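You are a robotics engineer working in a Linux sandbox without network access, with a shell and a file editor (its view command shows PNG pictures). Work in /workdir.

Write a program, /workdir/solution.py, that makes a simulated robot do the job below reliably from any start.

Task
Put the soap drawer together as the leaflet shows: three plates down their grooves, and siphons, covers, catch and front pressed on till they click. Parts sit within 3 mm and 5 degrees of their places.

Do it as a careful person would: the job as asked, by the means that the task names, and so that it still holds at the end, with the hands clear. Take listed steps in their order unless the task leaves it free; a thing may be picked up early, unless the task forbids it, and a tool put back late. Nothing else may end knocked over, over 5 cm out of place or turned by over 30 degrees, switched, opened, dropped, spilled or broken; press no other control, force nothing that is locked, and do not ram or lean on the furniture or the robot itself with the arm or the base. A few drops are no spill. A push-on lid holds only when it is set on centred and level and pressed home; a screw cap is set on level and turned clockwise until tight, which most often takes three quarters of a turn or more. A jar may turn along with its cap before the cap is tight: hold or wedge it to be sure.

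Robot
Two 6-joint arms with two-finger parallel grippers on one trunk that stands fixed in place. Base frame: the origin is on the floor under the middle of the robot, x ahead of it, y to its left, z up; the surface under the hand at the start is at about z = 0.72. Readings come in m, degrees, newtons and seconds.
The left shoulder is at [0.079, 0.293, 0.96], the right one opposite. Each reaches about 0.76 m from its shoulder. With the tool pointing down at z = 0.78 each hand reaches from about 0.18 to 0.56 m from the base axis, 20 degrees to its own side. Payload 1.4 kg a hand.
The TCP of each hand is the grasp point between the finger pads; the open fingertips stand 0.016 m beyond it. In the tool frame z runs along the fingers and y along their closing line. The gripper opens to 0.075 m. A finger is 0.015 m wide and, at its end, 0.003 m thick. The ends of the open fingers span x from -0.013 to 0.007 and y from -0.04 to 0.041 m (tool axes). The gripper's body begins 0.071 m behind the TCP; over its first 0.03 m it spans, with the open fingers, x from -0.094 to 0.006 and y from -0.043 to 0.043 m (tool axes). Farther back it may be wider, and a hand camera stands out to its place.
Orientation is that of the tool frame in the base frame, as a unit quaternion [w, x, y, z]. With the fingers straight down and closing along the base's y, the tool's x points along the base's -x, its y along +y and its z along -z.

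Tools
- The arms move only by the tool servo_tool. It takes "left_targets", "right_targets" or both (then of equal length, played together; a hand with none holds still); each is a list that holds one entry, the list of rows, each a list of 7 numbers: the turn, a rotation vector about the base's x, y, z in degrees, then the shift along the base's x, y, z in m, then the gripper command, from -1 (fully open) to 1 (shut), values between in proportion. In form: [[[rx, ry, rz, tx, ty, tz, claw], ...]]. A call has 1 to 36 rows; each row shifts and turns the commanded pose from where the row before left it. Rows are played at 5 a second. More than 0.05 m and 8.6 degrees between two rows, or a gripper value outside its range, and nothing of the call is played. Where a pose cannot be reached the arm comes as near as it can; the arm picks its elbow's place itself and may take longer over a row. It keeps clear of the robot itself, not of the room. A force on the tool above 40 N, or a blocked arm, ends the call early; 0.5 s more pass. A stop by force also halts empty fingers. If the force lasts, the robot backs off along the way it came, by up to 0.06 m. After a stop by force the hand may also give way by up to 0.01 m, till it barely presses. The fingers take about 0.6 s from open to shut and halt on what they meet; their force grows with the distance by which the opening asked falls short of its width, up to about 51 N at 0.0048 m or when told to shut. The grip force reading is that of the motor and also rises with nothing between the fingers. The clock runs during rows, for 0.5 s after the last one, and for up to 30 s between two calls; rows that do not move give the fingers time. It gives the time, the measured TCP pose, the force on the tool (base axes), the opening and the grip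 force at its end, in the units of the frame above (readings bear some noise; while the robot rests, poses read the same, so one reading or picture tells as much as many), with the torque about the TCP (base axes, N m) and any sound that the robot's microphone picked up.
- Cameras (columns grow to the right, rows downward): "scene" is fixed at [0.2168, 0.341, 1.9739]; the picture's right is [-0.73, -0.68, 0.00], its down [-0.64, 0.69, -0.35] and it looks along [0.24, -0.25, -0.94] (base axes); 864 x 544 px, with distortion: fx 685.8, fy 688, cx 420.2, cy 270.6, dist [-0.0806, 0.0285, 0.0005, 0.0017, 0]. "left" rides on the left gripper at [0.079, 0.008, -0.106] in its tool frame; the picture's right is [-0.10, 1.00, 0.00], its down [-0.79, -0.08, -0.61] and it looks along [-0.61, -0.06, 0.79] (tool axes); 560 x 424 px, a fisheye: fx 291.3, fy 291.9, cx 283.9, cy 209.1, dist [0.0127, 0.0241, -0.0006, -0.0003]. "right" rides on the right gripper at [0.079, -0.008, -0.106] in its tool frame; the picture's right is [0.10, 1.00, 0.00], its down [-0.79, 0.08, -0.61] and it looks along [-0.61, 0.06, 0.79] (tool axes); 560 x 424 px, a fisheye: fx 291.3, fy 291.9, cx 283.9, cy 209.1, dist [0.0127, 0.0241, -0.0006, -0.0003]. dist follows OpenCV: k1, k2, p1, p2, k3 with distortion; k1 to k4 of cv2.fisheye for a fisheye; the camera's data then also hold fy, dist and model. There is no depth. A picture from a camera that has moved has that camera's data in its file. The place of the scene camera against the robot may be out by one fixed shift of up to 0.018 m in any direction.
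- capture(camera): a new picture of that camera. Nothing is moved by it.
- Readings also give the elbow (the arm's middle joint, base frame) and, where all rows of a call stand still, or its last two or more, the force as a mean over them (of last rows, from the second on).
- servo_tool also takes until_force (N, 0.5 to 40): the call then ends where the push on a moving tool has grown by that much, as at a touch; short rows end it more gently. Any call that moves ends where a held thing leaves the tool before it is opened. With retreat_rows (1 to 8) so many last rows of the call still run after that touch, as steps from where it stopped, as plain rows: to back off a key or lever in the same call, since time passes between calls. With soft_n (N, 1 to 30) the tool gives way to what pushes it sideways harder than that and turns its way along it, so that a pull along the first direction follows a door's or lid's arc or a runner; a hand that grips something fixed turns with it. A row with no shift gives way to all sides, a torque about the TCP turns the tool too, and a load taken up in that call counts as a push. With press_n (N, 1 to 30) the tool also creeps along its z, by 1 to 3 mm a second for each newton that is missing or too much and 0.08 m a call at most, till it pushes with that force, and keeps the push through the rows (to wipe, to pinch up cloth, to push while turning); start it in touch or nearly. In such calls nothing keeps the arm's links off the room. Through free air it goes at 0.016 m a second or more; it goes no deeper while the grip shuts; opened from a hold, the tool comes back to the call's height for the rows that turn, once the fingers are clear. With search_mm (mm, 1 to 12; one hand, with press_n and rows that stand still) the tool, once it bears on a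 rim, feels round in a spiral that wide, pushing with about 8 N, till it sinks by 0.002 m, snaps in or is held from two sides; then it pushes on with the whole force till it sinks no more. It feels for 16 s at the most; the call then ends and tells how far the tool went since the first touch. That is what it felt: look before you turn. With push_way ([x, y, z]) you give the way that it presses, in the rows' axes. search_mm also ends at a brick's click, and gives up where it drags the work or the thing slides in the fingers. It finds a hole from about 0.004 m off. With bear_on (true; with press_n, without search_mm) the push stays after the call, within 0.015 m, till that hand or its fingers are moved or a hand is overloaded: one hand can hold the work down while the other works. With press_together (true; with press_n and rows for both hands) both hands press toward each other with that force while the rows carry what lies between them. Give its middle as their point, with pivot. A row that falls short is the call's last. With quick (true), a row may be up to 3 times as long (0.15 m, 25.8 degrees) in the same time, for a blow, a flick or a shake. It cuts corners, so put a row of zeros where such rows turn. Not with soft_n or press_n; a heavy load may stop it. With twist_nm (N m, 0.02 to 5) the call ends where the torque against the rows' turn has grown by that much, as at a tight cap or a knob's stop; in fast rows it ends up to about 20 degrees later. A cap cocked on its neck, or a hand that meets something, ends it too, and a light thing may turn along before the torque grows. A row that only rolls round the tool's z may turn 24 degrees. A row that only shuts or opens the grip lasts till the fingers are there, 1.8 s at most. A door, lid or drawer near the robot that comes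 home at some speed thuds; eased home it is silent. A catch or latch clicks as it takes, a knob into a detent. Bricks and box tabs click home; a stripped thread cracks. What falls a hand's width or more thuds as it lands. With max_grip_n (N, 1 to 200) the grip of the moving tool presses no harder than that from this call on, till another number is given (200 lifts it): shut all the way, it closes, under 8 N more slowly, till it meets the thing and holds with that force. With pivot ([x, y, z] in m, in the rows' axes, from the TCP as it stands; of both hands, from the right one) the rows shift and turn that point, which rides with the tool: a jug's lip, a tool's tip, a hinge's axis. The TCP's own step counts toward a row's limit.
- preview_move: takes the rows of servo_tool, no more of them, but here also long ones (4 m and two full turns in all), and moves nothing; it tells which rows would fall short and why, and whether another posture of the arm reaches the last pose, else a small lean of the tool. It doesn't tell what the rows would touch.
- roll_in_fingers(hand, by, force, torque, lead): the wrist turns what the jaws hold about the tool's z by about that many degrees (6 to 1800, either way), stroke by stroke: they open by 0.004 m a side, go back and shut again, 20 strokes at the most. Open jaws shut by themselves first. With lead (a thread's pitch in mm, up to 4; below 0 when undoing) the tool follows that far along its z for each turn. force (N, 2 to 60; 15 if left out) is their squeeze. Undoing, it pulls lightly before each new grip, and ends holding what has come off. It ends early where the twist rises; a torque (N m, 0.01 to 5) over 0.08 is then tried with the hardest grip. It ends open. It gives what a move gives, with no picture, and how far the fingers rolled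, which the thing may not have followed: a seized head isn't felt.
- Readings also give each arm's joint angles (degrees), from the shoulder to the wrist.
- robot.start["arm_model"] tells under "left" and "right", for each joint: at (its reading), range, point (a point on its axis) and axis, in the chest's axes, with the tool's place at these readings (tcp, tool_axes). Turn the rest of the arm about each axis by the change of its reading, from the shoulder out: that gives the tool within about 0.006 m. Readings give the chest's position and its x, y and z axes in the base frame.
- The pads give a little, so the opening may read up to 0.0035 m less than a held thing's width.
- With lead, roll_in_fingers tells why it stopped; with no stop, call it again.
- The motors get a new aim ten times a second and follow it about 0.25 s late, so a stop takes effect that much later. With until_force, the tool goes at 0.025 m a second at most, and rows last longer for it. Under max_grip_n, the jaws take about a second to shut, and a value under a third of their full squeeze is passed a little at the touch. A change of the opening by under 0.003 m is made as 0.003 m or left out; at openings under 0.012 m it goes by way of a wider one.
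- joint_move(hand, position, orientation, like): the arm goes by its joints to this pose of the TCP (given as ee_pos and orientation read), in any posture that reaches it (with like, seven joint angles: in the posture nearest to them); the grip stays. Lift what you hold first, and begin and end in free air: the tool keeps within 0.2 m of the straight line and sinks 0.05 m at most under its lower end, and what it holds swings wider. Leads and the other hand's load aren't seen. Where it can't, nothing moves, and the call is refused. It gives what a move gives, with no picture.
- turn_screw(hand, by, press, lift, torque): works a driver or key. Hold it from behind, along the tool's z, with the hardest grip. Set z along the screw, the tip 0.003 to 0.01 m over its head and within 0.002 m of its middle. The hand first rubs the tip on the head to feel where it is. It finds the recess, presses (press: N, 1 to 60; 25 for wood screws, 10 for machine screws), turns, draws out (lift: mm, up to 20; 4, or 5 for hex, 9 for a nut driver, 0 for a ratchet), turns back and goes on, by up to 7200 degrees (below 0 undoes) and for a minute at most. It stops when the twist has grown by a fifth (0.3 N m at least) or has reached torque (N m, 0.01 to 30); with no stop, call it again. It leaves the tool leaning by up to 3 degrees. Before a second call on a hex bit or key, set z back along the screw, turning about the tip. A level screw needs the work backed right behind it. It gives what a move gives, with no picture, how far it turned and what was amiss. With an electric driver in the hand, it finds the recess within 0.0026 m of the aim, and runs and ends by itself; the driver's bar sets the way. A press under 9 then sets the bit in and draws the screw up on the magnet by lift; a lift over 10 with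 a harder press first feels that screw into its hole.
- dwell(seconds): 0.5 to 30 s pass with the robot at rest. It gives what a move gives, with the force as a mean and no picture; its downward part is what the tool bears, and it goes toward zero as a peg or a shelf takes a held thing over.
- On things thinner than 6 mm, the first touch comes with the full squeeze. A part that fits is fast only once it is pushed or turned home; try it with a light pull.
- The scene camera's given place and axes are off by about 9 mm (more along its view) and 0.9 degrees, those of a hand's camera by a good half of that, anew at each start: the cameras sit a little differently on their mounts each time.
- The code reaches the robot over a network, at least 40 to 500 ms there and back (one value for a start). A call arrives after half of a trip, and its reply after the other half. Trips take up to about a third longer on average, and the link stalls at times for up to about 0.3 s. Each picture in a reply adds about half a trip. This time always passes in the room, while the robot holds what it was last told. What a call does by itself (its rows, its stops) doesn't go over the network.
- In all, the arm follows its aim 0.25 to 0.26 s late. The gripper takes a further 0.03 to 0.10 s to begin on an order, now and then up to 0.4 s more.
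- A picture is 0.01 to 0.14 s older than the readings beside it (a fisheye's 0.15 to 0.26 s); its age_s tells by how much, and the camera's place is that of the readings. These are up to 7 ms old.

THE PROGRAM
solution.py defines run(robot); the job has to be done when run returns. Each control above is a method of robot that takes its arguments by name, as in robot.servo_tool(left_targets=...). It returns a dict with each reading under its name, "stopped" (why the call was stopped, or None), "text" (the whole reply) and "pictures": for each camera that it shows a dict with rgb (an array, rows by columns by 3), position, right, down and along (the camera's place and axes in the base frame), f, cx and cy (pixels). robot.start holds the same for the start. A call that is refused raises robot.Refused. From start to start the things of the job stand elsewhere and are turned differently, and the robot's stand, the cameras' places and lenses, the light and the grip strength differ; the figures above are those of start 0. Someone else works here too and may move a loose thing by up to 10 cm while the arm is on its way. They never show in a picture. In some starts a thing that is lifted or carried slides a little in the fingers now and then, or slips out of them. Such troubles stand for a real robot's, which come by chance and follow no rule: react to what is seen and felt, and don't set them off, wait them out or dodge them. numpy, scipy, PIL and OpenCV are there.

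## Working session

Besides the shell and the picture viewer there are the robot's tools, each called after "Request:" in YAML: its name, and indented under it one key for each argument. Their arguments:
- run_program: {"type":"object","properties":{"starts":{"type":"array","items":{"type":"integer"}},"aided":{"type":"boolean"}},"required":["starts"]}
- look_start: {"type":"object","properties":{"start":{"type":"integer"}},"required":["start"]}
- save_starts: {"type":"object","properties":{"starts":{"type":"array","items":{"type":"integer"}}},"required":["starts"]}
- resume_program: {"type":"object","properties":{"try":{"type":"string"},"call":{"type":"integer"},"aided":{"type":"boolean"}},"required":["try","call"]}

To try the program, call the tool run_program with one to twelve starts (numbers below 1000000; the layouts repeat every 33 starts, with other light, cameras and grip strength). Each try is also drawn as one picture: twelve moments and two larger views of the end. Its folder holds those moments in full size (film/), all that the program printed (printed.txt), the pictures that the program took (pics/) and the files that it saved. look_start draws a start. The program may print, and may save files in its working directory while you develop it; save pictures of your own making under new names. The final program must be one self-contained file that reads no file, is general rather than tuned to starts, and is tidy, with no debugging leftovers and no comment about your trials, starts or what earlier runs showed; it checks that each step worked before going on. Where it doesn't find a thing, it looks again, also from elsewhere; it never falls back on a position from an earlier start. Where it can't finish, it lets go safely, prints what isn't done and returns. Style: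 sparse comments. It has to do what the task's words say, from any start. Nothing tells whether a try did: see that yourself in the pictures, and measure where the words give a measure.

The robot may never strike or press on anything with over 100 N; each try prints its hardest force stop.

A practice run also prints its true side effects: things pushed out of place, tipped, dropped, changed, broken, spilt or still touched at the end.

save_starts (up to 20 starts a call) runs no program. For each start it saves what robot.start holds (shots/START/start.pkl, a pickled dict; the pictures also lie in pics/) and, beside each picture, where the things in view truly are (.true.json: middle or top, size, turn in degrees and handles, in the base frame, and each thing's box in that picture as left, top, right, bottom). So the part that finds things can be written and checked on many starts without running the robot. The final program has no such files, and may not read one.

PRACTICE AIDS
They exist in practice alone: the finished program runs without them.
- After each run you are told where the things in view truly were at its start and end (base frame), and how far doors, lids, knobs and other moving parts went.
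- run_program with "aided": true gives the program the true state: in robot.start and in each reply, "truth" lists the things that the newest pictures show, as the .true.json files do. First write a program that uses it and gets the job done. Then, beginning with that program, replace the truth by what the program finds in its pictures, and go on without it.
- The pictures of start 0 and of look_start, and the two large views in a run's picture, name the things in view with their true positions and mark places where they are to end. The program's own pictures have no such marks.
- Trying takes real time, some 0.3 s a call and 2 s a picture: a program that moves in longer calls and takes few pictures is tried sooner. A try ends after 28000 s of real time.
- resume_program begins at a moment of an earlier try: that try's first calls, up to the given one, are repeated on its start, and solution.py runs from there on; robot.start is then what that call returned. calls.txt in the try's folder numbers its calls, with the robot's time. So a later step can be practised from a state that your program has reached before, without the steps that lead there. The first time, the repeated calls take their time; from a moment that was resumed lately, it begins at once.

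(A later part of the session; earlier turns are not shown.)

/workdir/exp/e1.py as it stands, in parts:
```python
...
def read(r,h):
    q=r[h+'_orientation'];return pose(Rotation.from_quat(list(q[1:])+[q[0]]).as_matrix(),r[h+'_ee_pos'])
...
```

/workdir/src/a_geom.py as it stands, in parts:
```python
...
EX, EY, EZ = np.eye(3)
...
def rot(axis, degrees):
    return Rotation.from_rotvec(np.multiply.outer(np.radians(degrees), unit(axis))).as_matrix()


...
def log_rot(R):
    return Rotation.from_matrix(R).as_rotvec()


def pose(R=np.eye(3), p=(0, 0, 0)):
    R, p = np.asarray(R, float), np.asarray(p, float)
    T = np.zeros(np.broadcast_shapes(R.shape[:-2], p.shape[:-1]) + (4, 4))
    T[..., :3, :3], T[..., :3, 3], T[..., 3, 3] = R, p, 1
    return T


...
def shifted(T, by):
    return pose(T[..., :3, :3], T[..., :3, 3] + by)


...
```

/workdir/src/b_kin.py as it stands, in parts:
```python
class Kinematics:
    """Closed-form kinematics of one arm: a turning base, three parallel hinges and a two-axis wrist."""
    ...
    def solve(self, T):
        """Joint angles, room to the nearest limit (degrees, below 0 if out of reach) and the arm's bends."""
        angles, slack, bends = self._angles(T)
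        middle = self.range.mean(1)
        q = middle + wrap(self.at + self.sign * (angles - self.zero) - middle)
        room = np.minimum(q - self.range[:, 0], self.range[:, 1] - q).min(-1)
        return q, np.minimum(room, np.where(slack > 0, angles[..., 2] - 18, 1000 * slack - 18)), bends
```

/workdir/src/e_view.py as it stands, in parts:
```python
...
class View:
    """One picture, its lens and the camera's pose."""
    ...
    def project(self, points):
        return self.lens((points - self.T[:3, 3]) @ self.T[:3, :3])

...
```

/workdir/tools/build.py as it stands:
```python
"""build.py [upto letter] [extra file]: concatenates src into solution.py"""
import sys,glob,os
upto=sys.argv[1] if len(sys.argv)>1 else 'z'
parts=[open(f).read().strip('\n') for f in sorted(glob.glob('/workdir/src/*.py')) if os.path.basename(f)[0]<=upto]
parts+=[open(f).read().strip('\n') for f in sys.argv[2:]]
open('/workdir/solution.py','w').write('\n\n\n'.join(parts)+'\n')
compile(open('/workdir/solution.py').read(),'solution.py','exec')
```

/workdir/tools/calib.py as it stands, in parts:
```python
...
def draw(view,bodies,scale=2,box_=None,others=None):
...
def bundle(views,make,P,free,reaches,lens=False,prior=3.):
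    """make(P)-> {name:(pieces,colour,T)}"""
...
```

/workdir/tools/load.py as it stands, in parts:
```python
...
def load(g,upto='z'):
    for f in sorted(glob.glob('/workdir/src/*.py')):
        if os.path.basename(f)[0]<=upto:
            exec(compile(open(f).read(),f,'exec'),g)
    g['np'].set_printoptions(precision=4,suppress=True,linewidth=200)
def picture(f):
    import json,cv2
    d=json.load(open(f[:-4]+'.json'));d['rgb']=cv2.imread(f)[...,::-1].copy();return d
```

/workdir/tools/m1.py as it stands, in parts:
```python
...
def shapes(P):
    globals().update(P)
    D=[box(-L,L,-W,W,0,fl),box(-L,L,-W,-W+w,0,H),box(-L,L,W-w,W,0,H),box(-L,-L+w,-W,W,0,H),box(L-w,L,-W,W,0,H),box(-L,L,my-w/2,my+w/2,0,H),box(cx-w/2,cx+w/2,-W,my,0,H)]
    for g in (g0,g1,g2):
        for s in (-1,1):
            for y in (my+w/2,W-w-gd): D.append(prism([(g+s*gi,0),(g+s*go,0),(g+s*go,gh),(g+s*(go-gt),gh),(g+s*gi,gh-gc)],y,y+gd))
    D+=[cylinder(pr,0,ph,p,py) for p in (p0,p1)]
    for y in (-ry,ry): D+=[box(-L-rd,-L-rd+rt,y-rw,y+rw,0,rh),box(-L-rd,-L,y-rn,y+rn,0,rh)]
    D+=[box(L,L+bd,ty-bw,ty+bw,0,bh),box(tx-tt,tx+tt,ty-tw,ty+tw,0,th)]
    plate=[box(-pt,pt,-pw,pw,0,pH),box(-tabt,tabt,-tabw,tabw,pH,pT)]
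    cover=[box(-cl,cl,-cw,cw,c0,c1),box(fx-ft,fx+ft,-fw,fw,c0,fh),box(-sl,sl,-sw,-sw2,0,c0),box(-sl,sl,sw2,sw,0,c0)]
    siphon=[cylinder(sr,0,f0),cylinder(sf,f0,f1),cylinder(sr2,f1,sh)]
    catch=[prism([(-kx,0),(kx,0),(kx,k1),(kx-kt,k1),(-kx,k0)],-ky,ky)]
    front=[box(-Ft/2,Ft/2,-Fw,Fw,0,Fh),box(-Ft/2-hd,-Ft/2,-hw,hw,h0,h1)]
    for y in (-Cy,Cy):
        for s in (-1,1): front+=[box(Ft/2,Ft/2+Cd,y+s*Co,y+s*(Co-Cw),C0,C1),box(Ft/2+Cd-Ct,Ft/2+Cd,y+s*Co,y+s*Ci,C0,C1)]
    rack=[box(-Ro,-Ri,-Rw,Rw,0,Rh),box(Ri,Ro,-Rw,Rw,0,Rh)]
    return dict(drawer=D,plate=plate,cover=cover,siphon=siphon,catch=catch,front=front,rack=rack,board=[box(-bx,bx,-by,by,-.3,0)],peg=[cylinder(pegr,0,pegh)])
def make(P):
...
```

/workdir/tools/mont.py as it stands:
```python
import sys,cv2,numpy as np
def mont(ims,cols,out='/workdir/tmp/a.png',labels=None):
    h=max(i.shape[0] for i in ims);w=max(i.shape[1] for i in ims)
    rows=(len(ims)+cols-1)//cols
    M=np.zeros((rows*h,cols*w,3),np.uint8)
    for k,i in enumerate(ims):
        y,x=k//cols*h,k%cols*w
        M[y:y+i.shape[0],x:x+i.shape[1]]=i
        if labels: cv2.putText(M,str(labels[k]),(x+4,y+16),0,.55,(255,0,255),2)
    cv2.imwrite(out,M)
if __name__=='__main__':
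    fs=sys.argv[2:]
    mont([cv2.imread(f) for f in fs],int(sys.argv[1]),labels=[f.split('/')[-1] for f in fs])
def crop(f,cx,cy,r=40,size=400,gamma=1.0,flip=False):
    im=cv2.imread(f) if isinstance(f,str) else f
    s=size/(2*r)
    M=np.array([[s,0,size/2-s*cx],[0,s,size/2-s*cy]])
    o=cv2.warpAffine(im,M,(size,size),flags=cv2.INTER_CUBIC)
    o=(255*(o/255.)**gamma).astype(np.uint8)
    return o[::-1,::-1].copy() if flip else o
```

View /workdir/tmp/a.png

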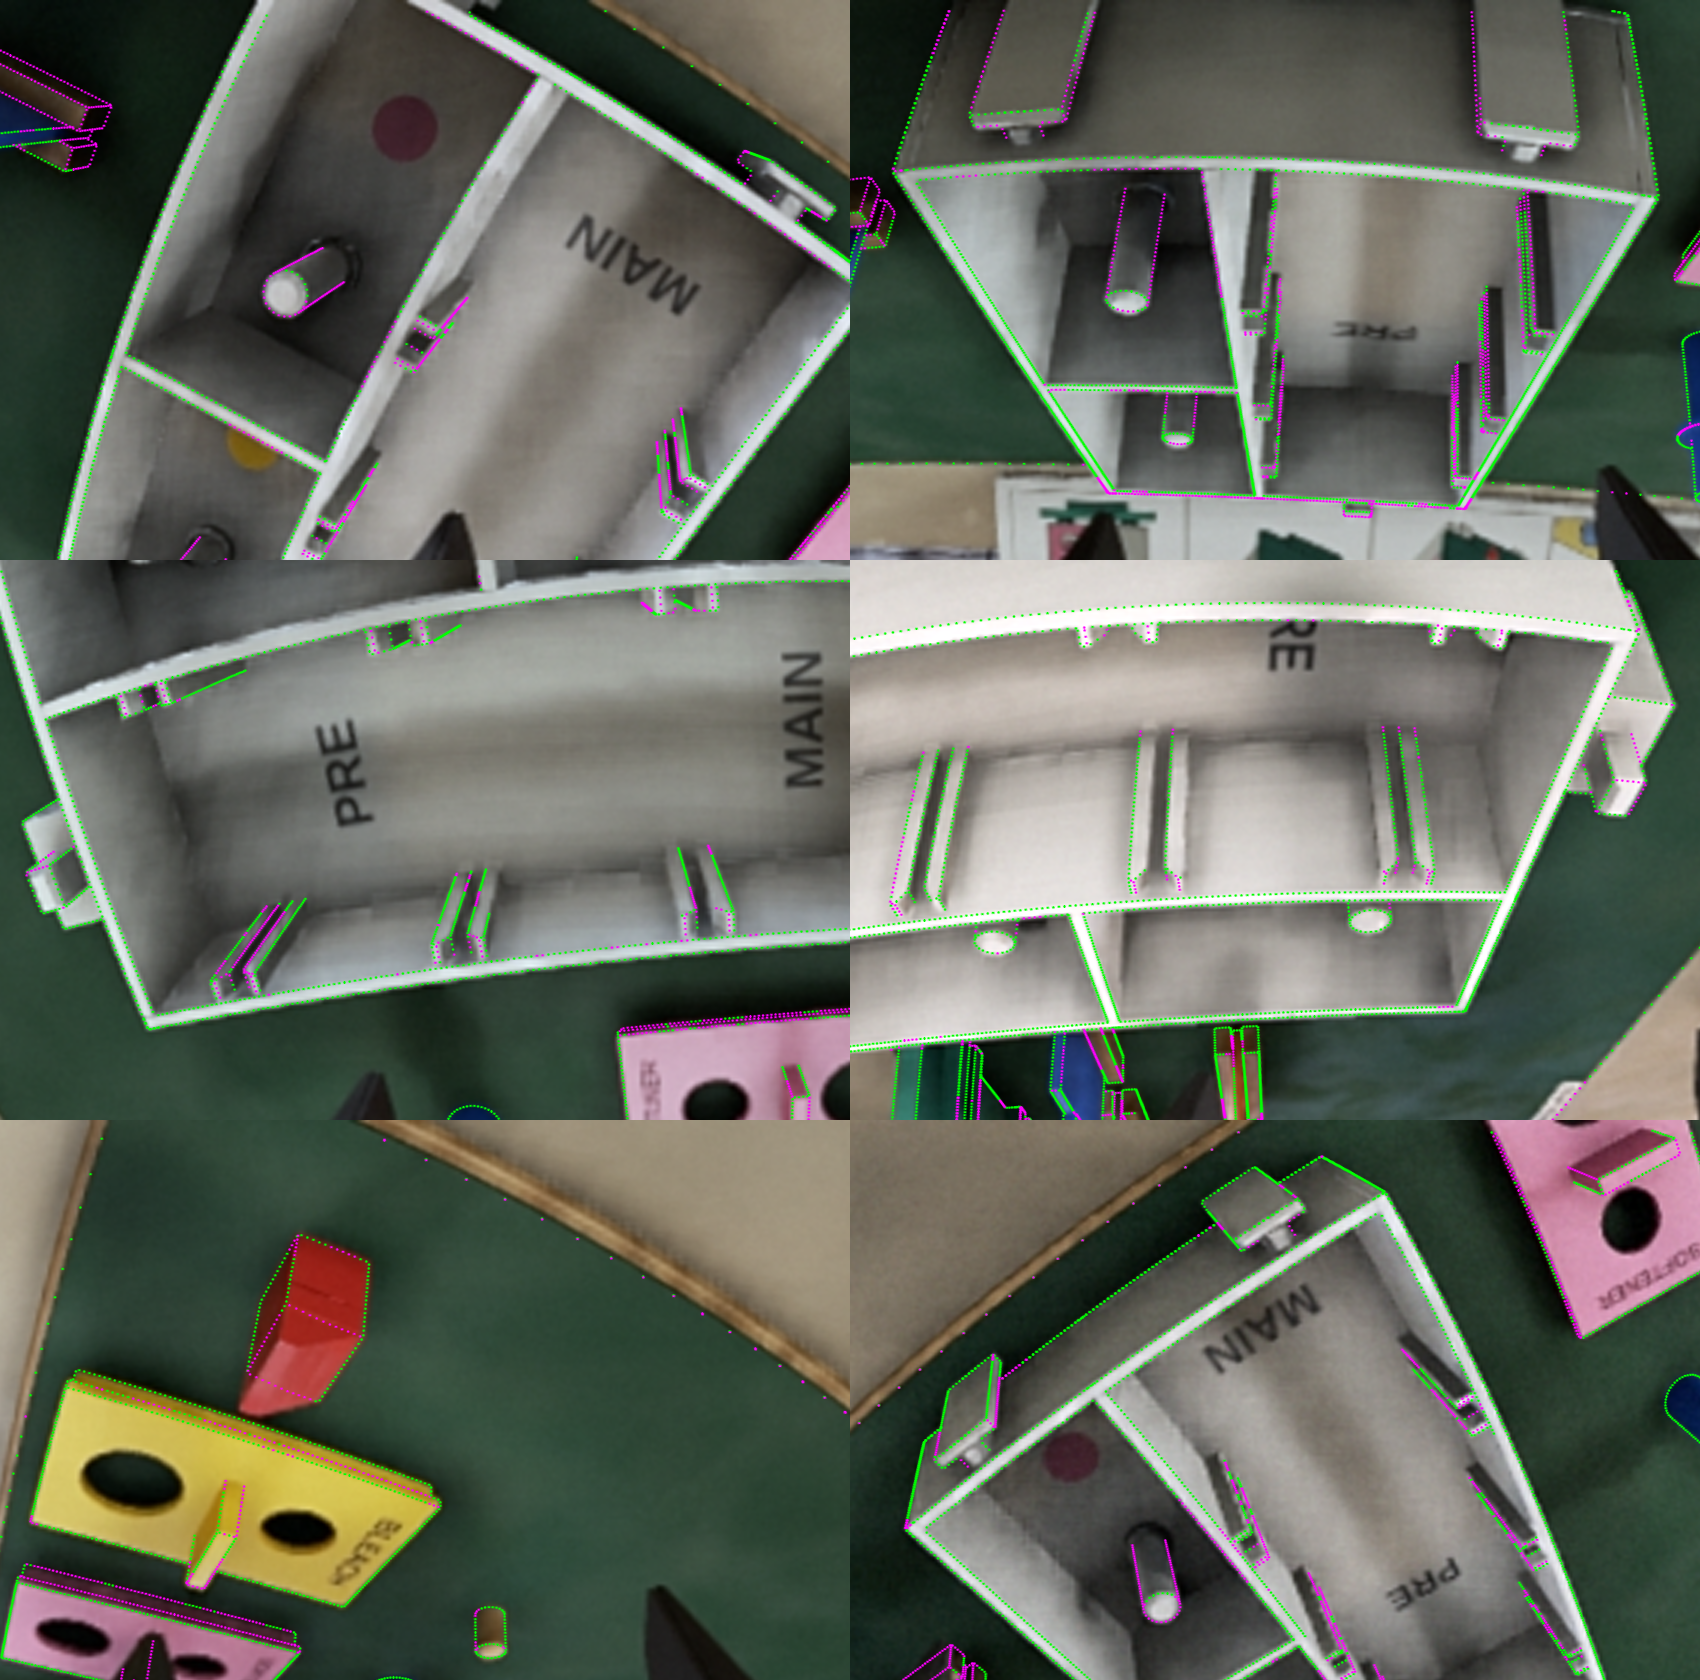

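```bash
cd /workdir/tools && python3 - <<'EOF'
s=open('m1.py').read()
s=s.replace("[(-kx,0),(kx,0),(kx,k1),(kx-kt,k1),(-kx,k0)]","[(kx,0),(-kx,0),(-kx,k1),(-kx+kt,k1),(kx,k0)]")
s=s.replace("box(-bx,bx,-by,by,-.3,0)","box(-bx,bx,-by,by,-.3,.5)")
open('m1.py','w').write(s)
EOF
cat > m3.py <<'EOF'
from m1 import *
P,T,lens=pickle.load(open('/workdir/tmp/b1.pkl','rb'));V=[]
for k,t in T.items():
    v=View(picture(f'/workdir/runs/003_start3/pics/{k}.png'));v.T=shifted(t,[0,0,.0005]);v.name=k;v.focal,v.centre,v.dist=[a.copy() for a in lens];V.append(v)
for k in 'H gh ph rh bh th pH pT c0 c1 fh f0 f1 sh Fh h0 h1 C1 Rh pegh'.split(): P[k]+=.5
P.update(k1=31,kt=3,k0=20,f0=34,f1=37,rn=2,H=48)
fixed={'W','fl','bz','sw2','Cw','C0','gt','H'}
free=[k for k in P if k not in fixed]
B=bundle(V,make,P,free,[2,2,2,1.5,1.5],prior=1.,lens=True)
pickle.dump((P,{v.name:v.T for v in V},(V[0].focal,V[0].centre,V[0].dist)),open('/workdir/tmp/b2.pkl','wb'))
Vn={v.name[:3]:v for v in V}
def z(k,b,r,off=(0,0,0)):
    v=Vn[k];x,y=v.project(B[b].middle+off);v.rgb=255*(v.rgb/255)**.7
    im=cv2.resize(draw(v,[B[b]],200/r,(x,y,r),list(B.values())),(400,400))[::-1,::-1];v.rgb=255*(v.rgb/255)**(1/.7);return im
mont([z('046','catch',40),z('036','siphon',50),z('055','yellow',50),z('034','pink',80),z('093','front',50,(0,-.04,0)),z('077','front',50,(0,.05,-.01)),z('086','comb',50),z('098','drawer',40,(-.105,.04,.01))],4)
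EOF
time python3 m3.py | tail -1
```

```text
dx=535.69, L=95.07, w=3.13, my=-9.53, cx=-0.02, g0=-33.99, g1=18.03, g2=70.14, gi=1.87, go=5.60, gd=4.92, gh=46.21, gc=2.88, p0=-26.53, p1=66.56, py=-36.98, pr=5.11, ph=36.69, ry=42.01, rw=8.15, rt=3.09, rd=7.10, rn=3.20, rh=42.84, bw=14.02, bd=20.04, bh=35.92, ty=26.98, tx=105.96, tt=3.35, tw=5.07, th=49.09, pw=35.02, pt=1.72, pH=44.24, tabw=13.65, tabt=2.27, pT=63.72, cw=27.50, cl=46.10, c0=6.45, c1=8.77, sw=24.35, sl=45.14, fx=-1.50, ft=2.35, fw=12.67, fh=24.62, sr=8.60, sr2=8.57, sf=13.28, f0=34.89, f1=35.06, sh=55.81, kx=7.33, ky=9.42, k0=22.22, k1=31.00, kt=3.58, Fw=75.44, Fh=67.30, Ft=9.21, hw=39.95, h0=1.02, h1=23.18, hd=12.25, Cy=42.04, Co=12.06, Ci=3.60, Cd=7.43, Ct=3.02, C1=46.26, bx=156.32, by=326.67, Rw=37.97, Ri=2.27, Ro=8.57, Rh=11.69, pegr=4.61, pegh=13.20, pegx=570.84, pegy=252.34, gate_x=508.70, gate_y=-99.92, divider_x=508.60, divider_y=-212.00, comb_x=565.90, comb_y=-155.06, pink_x=477.63, pink_y=185.12, yellow_x=477.64, yellow_y=273.34, siphon_x=570.83, siphon_y=190.13, catch_x=470.61, catch_y=342.48, front_x=447.70, front_y=-155.11, rack0_x=508.75, rack0_y=-100.05, rack1_x=508.77, rack1_y=-212.12, rack2_x=565.75, rack2_y=-155.08, gate_t=-1.90, divider_t=-1.84, comb_t=-0.15
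real	0m17.690s
user	0m17.039s
sys	0m0.484s
```

View /workdir/tmp/a.png

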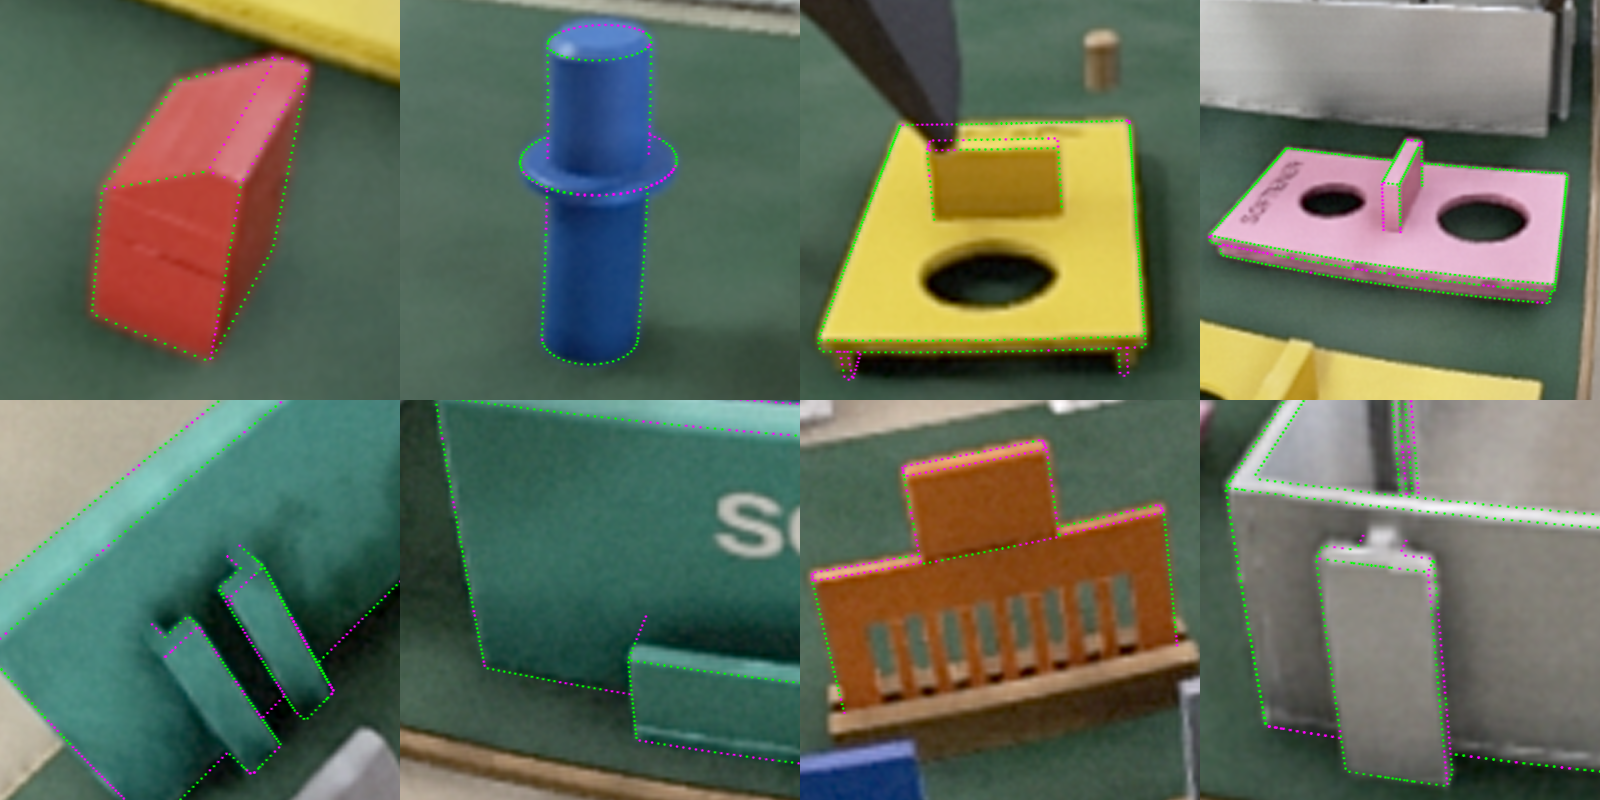

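```bash
cd /workdir && cat > exp/e2.py <<'EOF'
import pickle,os
def read(r,h):
    q=r[h+'_orientation'];return pose(Rotation.from_quat(list(q[1:])+[q[0]]).as_matrix(),r[h+'_ee_pos'])
DOWN=np.diag([-1.,1,-1])
def run(robot):
    np.set_printoptions(precision=1,suppress=True)
    st=robot.start
    K={h:Kinematics(st['arm_model'][h],np.array([0,0,.96])) for h in ('left','right')}
    log=[];last=[None]
    def jm(h,T):
        print('room',K[h].solve(T)[1])
        q=Rotation.from_matrix(T[:3,:3]).as_quat()
        try: last[0]=robot.joint_move(hand=h,position=T[:3,3].tolist(),orientation=[q[3],q[0],q[1],q[2]])
        except robot.Refused as e: print('refused',e)
    def sv(h,rows,**k):
        last[0]=robot.servo_tool(**{h+'_targets':[rows]},**k);return last[0]
    def cap(c):
        log.append((c,last[0],robot.capture(camera=c)))
    for h,s in (('left',1),('right',-1)):
        jm(h,pose(rot(EY,25)@DOWN,(.28,.3*s,.77)))
        for g in (-1,-.3,.4,1):
            r=sv(h,[[0]*6+[g]]*3);print(g,r[h+'_grip_width'],r[h+'_grasp_force']);cap(h)
        sv(h,[[0,0,0,0,0,.04,-1]]*3)
    jm('right',pose(rot(EZ,75)@rot(EY,-35)@DOWN,(.35,-.02,.86)))
    for yaw in (-90,-45,0,45,75):
        jm('left',pose(rot(EZ,yaw)@DOWN,np.array((.37,.13+.04*(yaw>40),.76))-rot(EZ,yaw)@[.044,0,0]))
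        cap('right');cap('left');cap('scene')
    jm('right',pose(DOWN,(.27,-.46,.96)))
    jm('left',pose(rot(EY,-35)@DOWN,(.45,.08,.9)))
    jm('left',pose(rot(EY,-35)@DOWN,(.56,.08,.86)))
    T0=read(last[0],'left');tot=np.zeros(3)
    for d in [(0,0,0)]*2+[(1,0,0)]*6+[(-1,0,0)]*6+[(0,1,0)]*6+[(0,-1,0)]*6+[(0,0,-1)]*6+[(0,0,1)]*6+[(0,0,-20),(0,0,20),(20,0,0),(-20,0,0),(0,20,0),(0,-20,0)]:
        tot+=d
        r=sv('left',[[0,0,0]+list(np.array(d)/1000)+[-1]]);T=read(r,'left')
        print(tot,(T[:3,3]-T0[:3,3])*1e3,np.degrees(log_rot(T[:3,:3]@T0[:3,:3].T)),r['left_contact_force'],r['clock'])
        cap('left')
    pickle.dump(log,open('log.pkl','wb'))
EOF
python3 tools/build.py b exp/e2.py
```

```text
(no output)
```

Request:
run_program:
  starts: [6]

```text
start 6: the program ran to its end; ended at 74 s after 132 calls; force stops 0; side effects: none; picture: runs/004_start6/film.png
truly, at the start (base frame, m): blue liquid gate middle [0.507, -0.1, 0.76], turned -90.0 degrees; grey divider middle [0.507, -0.212, 0.76], turned -90.0 degrees; orange lint comb middle [0.565, -0.155, 0.76], turned -90.0 degrees; blue siphon cap middle [0.632, 0.253, 0.74], turned -115.0 degrees; pink well cover middle [0.477, 0.185, 0.74], turned -90.0 degrees; blue siphon cap middle [0.531, 0.453, 0.732], turned -94.0 degrees; yellow well cover middle [0.477, 0.273, 0.74], turned -90.0 degrees; red stop catch middle [0.47, 0.342, 0.743], turned -90.0 degrees; teal drawer front middle [0.444, -0.155, 0.762], turned -90.0 degrees; yellow t-shirt middle [0.566, -0.432, 0.752], its own corners (two of the hem, then the upper outer ends) [[0.57, -0.511, 0.721], [0.562, -0.439, 0.721], [0.664, -0.383, 0.721], [0.489, -0.487, 0.721]], the middle of its top edge [0.588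, -0.348, 0.725], 20% lying open
truly, at the end (base frame, m): blue liquid gate middle [0.507, -0.1, 0.76], turned -90.0 degrees; grey divider middle [0.507, -0.212, 0.76], turned -90.0 degrees; orange lint comb middle [0.565, -0.155, 0.76], turned -90.0 degrees; blue siphon cap middle [0.632, 0.253, 0.74], turned -115.0 degrees; pink well cover middle [0.477, 0.185, 0.74], turned -90.0 degrees; blue siphon cap middle [0.531, 0.453, 0.732], turned -94.0 degrees; yellow well cover middle [0.477, 0.273, 0.74], turned -90.0 degrees; red stop catch middle [0.47, 0.342, 0.743], turned -90.0 degrees; teal drawer front middle [0.444, -0.155, 0.762], turned -90.0 degrees; white soap drawer middle [0.542, 0.05, 0.753], turned -90.0 degrees; green work board middle [0.58, 0.05, 0.731], turned -90.0 degrees; soap drawer leaflet middle [0.855, 0.05, 0.853], turned -90.0 degrees; yellow t-shirt middle [0.566, -0.432, 0.752], its own corners (two of the hem, then the upper outer ends) [[0.57, -0.511, 0.721], [0.562, -0.439, 0.721], [0.664, -0.383, 0.721], [0.489, -0.487, 0.721]], the middle of its top edge [0.588, -0.348, 0.725], 20% lying open
 0.1] [-6.5, 3.3, -0.2] 38.4
[5. 0. 0.] [ 4.9 -0.2 -1.4] [0.1 0.1 0. ] [6.9, -3.7, 0.1] 39.4
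[4. 0. 0.] [ 4.5 -0.4 -1.6] [ 0.1  0.3 -0.1] [3.4, -2.0, -0.1] 40.4
[3. 0. 0.] [ 3.   0.2 -2. ] [ 0.1  0.4 -0.1] [3.5, -1.8, -0.6] 41.4
[2. 0. 0.] [ 1.7  0.5 -1.6] [ 0.1  0.4 -0.1] [6.6, -3.6, -0.7] 42.4
[1. 0. 0.] [ 0.7  0.6 -2.5] [ 0.2  0.4 -0.2] [3.9, -1.5, -0.8] 43.4
[0. 0. 0.] [-0.5  0.4 -2.6] [ 0.3  0.5 -0.1] [3.3, -1.7, -0.8] 44.4
[0. 1. 0.] [-0.3  2.  -1.8] [ 0.1  0.5 -0.1] [2.8, -3.3, 0.9] 45.4
[0. 2. 0.] [-1.2  2.8 -2.8] [ 0.1  0.5 -0.1] [1.5, -0.4, -0.6] 46.4
[0. 3. 0.] [-0.5  3.5 -2.5] [0.2 0.4 0.1] [1.8, -2.6, 0.1] 47.4
[0. 4. 0.] [-1.   4.1 -1.9] [ 0.1  0.4 -0.1] [7.5, -3.1, -1.1] 48.4
[0. 5. 0.] [-0.7  5.4 -2.5] [0.2 0.4 0.1] [2.8, -2.1, 0.8] 49.4
[0. 6. 0.] [-0.5  6.4 -2.4] [0.2 0.4 0.1] [3.1, -2.5, 0.1] 50.4
[0. 5. 0.] [-0.9  5.3 -2.6] [ 0.1  0.4 -0.1] [1.1, -0.3, -0.5] 51.4
[0. 4. 0.] [-0.7  4.1 -1.8] [ 0.1  0.3 -0.2] [-4.9, 3.5, -0.7] 52.3
[0. 3. 0.] [-0.5  4.3 -1.6] [ 0.1  0.3 -0.2] [-2.0, 0.3, -0.5] 53.3
[0. 2. 0.] [ 0.   2.  -0.6] [-0.   0.1 -0.4] [-2.9, 1.6, -0.1] 54.3
[0. 1. 0.] [-0.1  1.1 -0.5] [-0.   0.1 -0.4] [-3.7, 0.7, 0.6] 55.3
[0. 0. 0.] [-0.4 -0.2 -0.9] [-0.1  0.1 -0.5] [-7.2, 4.2, -0.4] 56.3
[ 0.  0. -1.] [ 0.  -0.3 -2.1] [ 0.   0.1 -0.5] [-4.3, 3.0, 0.4] 57.3
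[ 0.  0. -2.] [ 0.  -0.3 -2.2] [ 0.   0.3 -0.5] [-1.0, 1.3, 0.1] 58.3
[ 0.  0. -3.] [-0.2  0.  -3. ] [ 0.   0.3 -0.5] [-0.2, 0.0, 0.9] 59.3
[ 0.  0. -4.] [-0.4  0.  -3.6] [ 0.   0.3 -0.5] [-0.4, 0.6, 0.2] 60.3
[ 0.  0. -5.] [-0.3  0.5 -5. ] [ 0.   0.3 -0.5] [-0.7, 0.5, 0.6] 61.3
[ 0.  0. -6.] [-0.7  0.2 -6. ] [ 0.   0.3 -0.5] [-0.8, -0.6, 0.8] 62.3
[ 0.  0. -5.] [-0.7  0.1 -5.7] [ 0.   0.3 -0.5] [-1.4, 1.3, 0.9] 63.3
[ 0.  0. -4.] [-0.4  0.  -5.2] [ 0.   0.3 -0.5] [-1.3, 0.3, -0.7] 64.3
[ 0.  0. -3.] [-0.4  0.  -4.5] [-0.   0.1 -0.4] [-1.1, 1.2, -0.8] 65.3
[ 0.  0. -2.] [ 0.3  0.1 -3. ] [-0.   0.1 -0.4] [0.8, -0.9, -0.3] 66.3
[ 0.  0. -1.] [-0.1  0.4 -3.1] [ 0.1  0.1 -0.3] [2.2, -1.1, -0.4] 67.3
[0. 0. 0.] [-0.2  0.2 -2.3] [ 0.   0.4 -0.5] [-0.8, 0.7, -0.9] 68.2
[  0.   0. -20.] [  0.9  -0.3 -19.8] [-0.   0.1 -0.4] [2.1, -0.4, 0.5] 69.2
[0. 0. 0.] [-0.2 -0.1 -2.6] [ 0.1  0.4 -0.3] [0.6, -0.6, -2.3] 70.2
[20.  0.  0.] [20.2  0.  -0.8] [-0.1 -0.  -0. ] [-7.4, 2.7, -0.5] 71.2
[0. 0. 0.] [ 0.2  0.4 -1.9] [ 0.1  0.5 -0.3] [5.5, -1.6, -0.6] 72.2
[ 0. 20.  0.] [-0.1 20.4 -1.2] [ 0.1  0.4 -0.1] [6.7, -2.8, -0.1] 73.2
[0. 0. 0.] [-0.1 -0.3 -0.7] [-0.   0.1 -0.4] [-5.3, 3.7, -0.9] 74.2
```

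```bash
cd /workdir && head -22 runs/004_start6/printed.txt | tr '\n' ';'; cat > tmp/t2.py <<'EOF'
import sys,glob,cv2,pickle; sys.path.insert(0,'tools')
from mont import *
L=pickle.load(open('runs/004_start6/log.pkl','rb'))
im=lambda i:(255*(L[i][2]['pictures'][L[i][0]]['rgb'][...,::-1]/255)**.6).astype(np.uint8)
mont([im(i) for i in (0,2,3,7)]+[im(i)[::-1,::-1] for i in (8,11,14,17,20)],3)
EOF
python3 tmp/t2.py
```

```text
room 35.29134038940231;-1 0.0749 0.1;-0.3 0.0491 0.1;0.4 0.023 0.1;1 0.0 46.3;room 35.29639159189037;-1 0.0749 0.0;-0.3 0.0491 0.2;0.4 0.023 0.1;1 0.0 45.7;room 58.56076079330444;room 55.80122713132914;room 55.8055149583806;room 55.81109662040046;room 50.250424001729556;room 20.245604709654174;room 16.792942748109112;room 60.216748742777895;room 40.43005799809535;[0. 0. 0.] [0.4 0.1 0.1] [0. 0. 0.] [-2.2, 1.7, 0.9] 31.4;[0. 0. 0.] [0.4 0.1 0.1] [0. 0. 0.] [-2.8, 1.9, -0.5] 32.4;[1. 0. 0.] [1.  0.2 0.1] [0. 0. 0.] [-3.3, 2.9, -0.2] 33.4;
```

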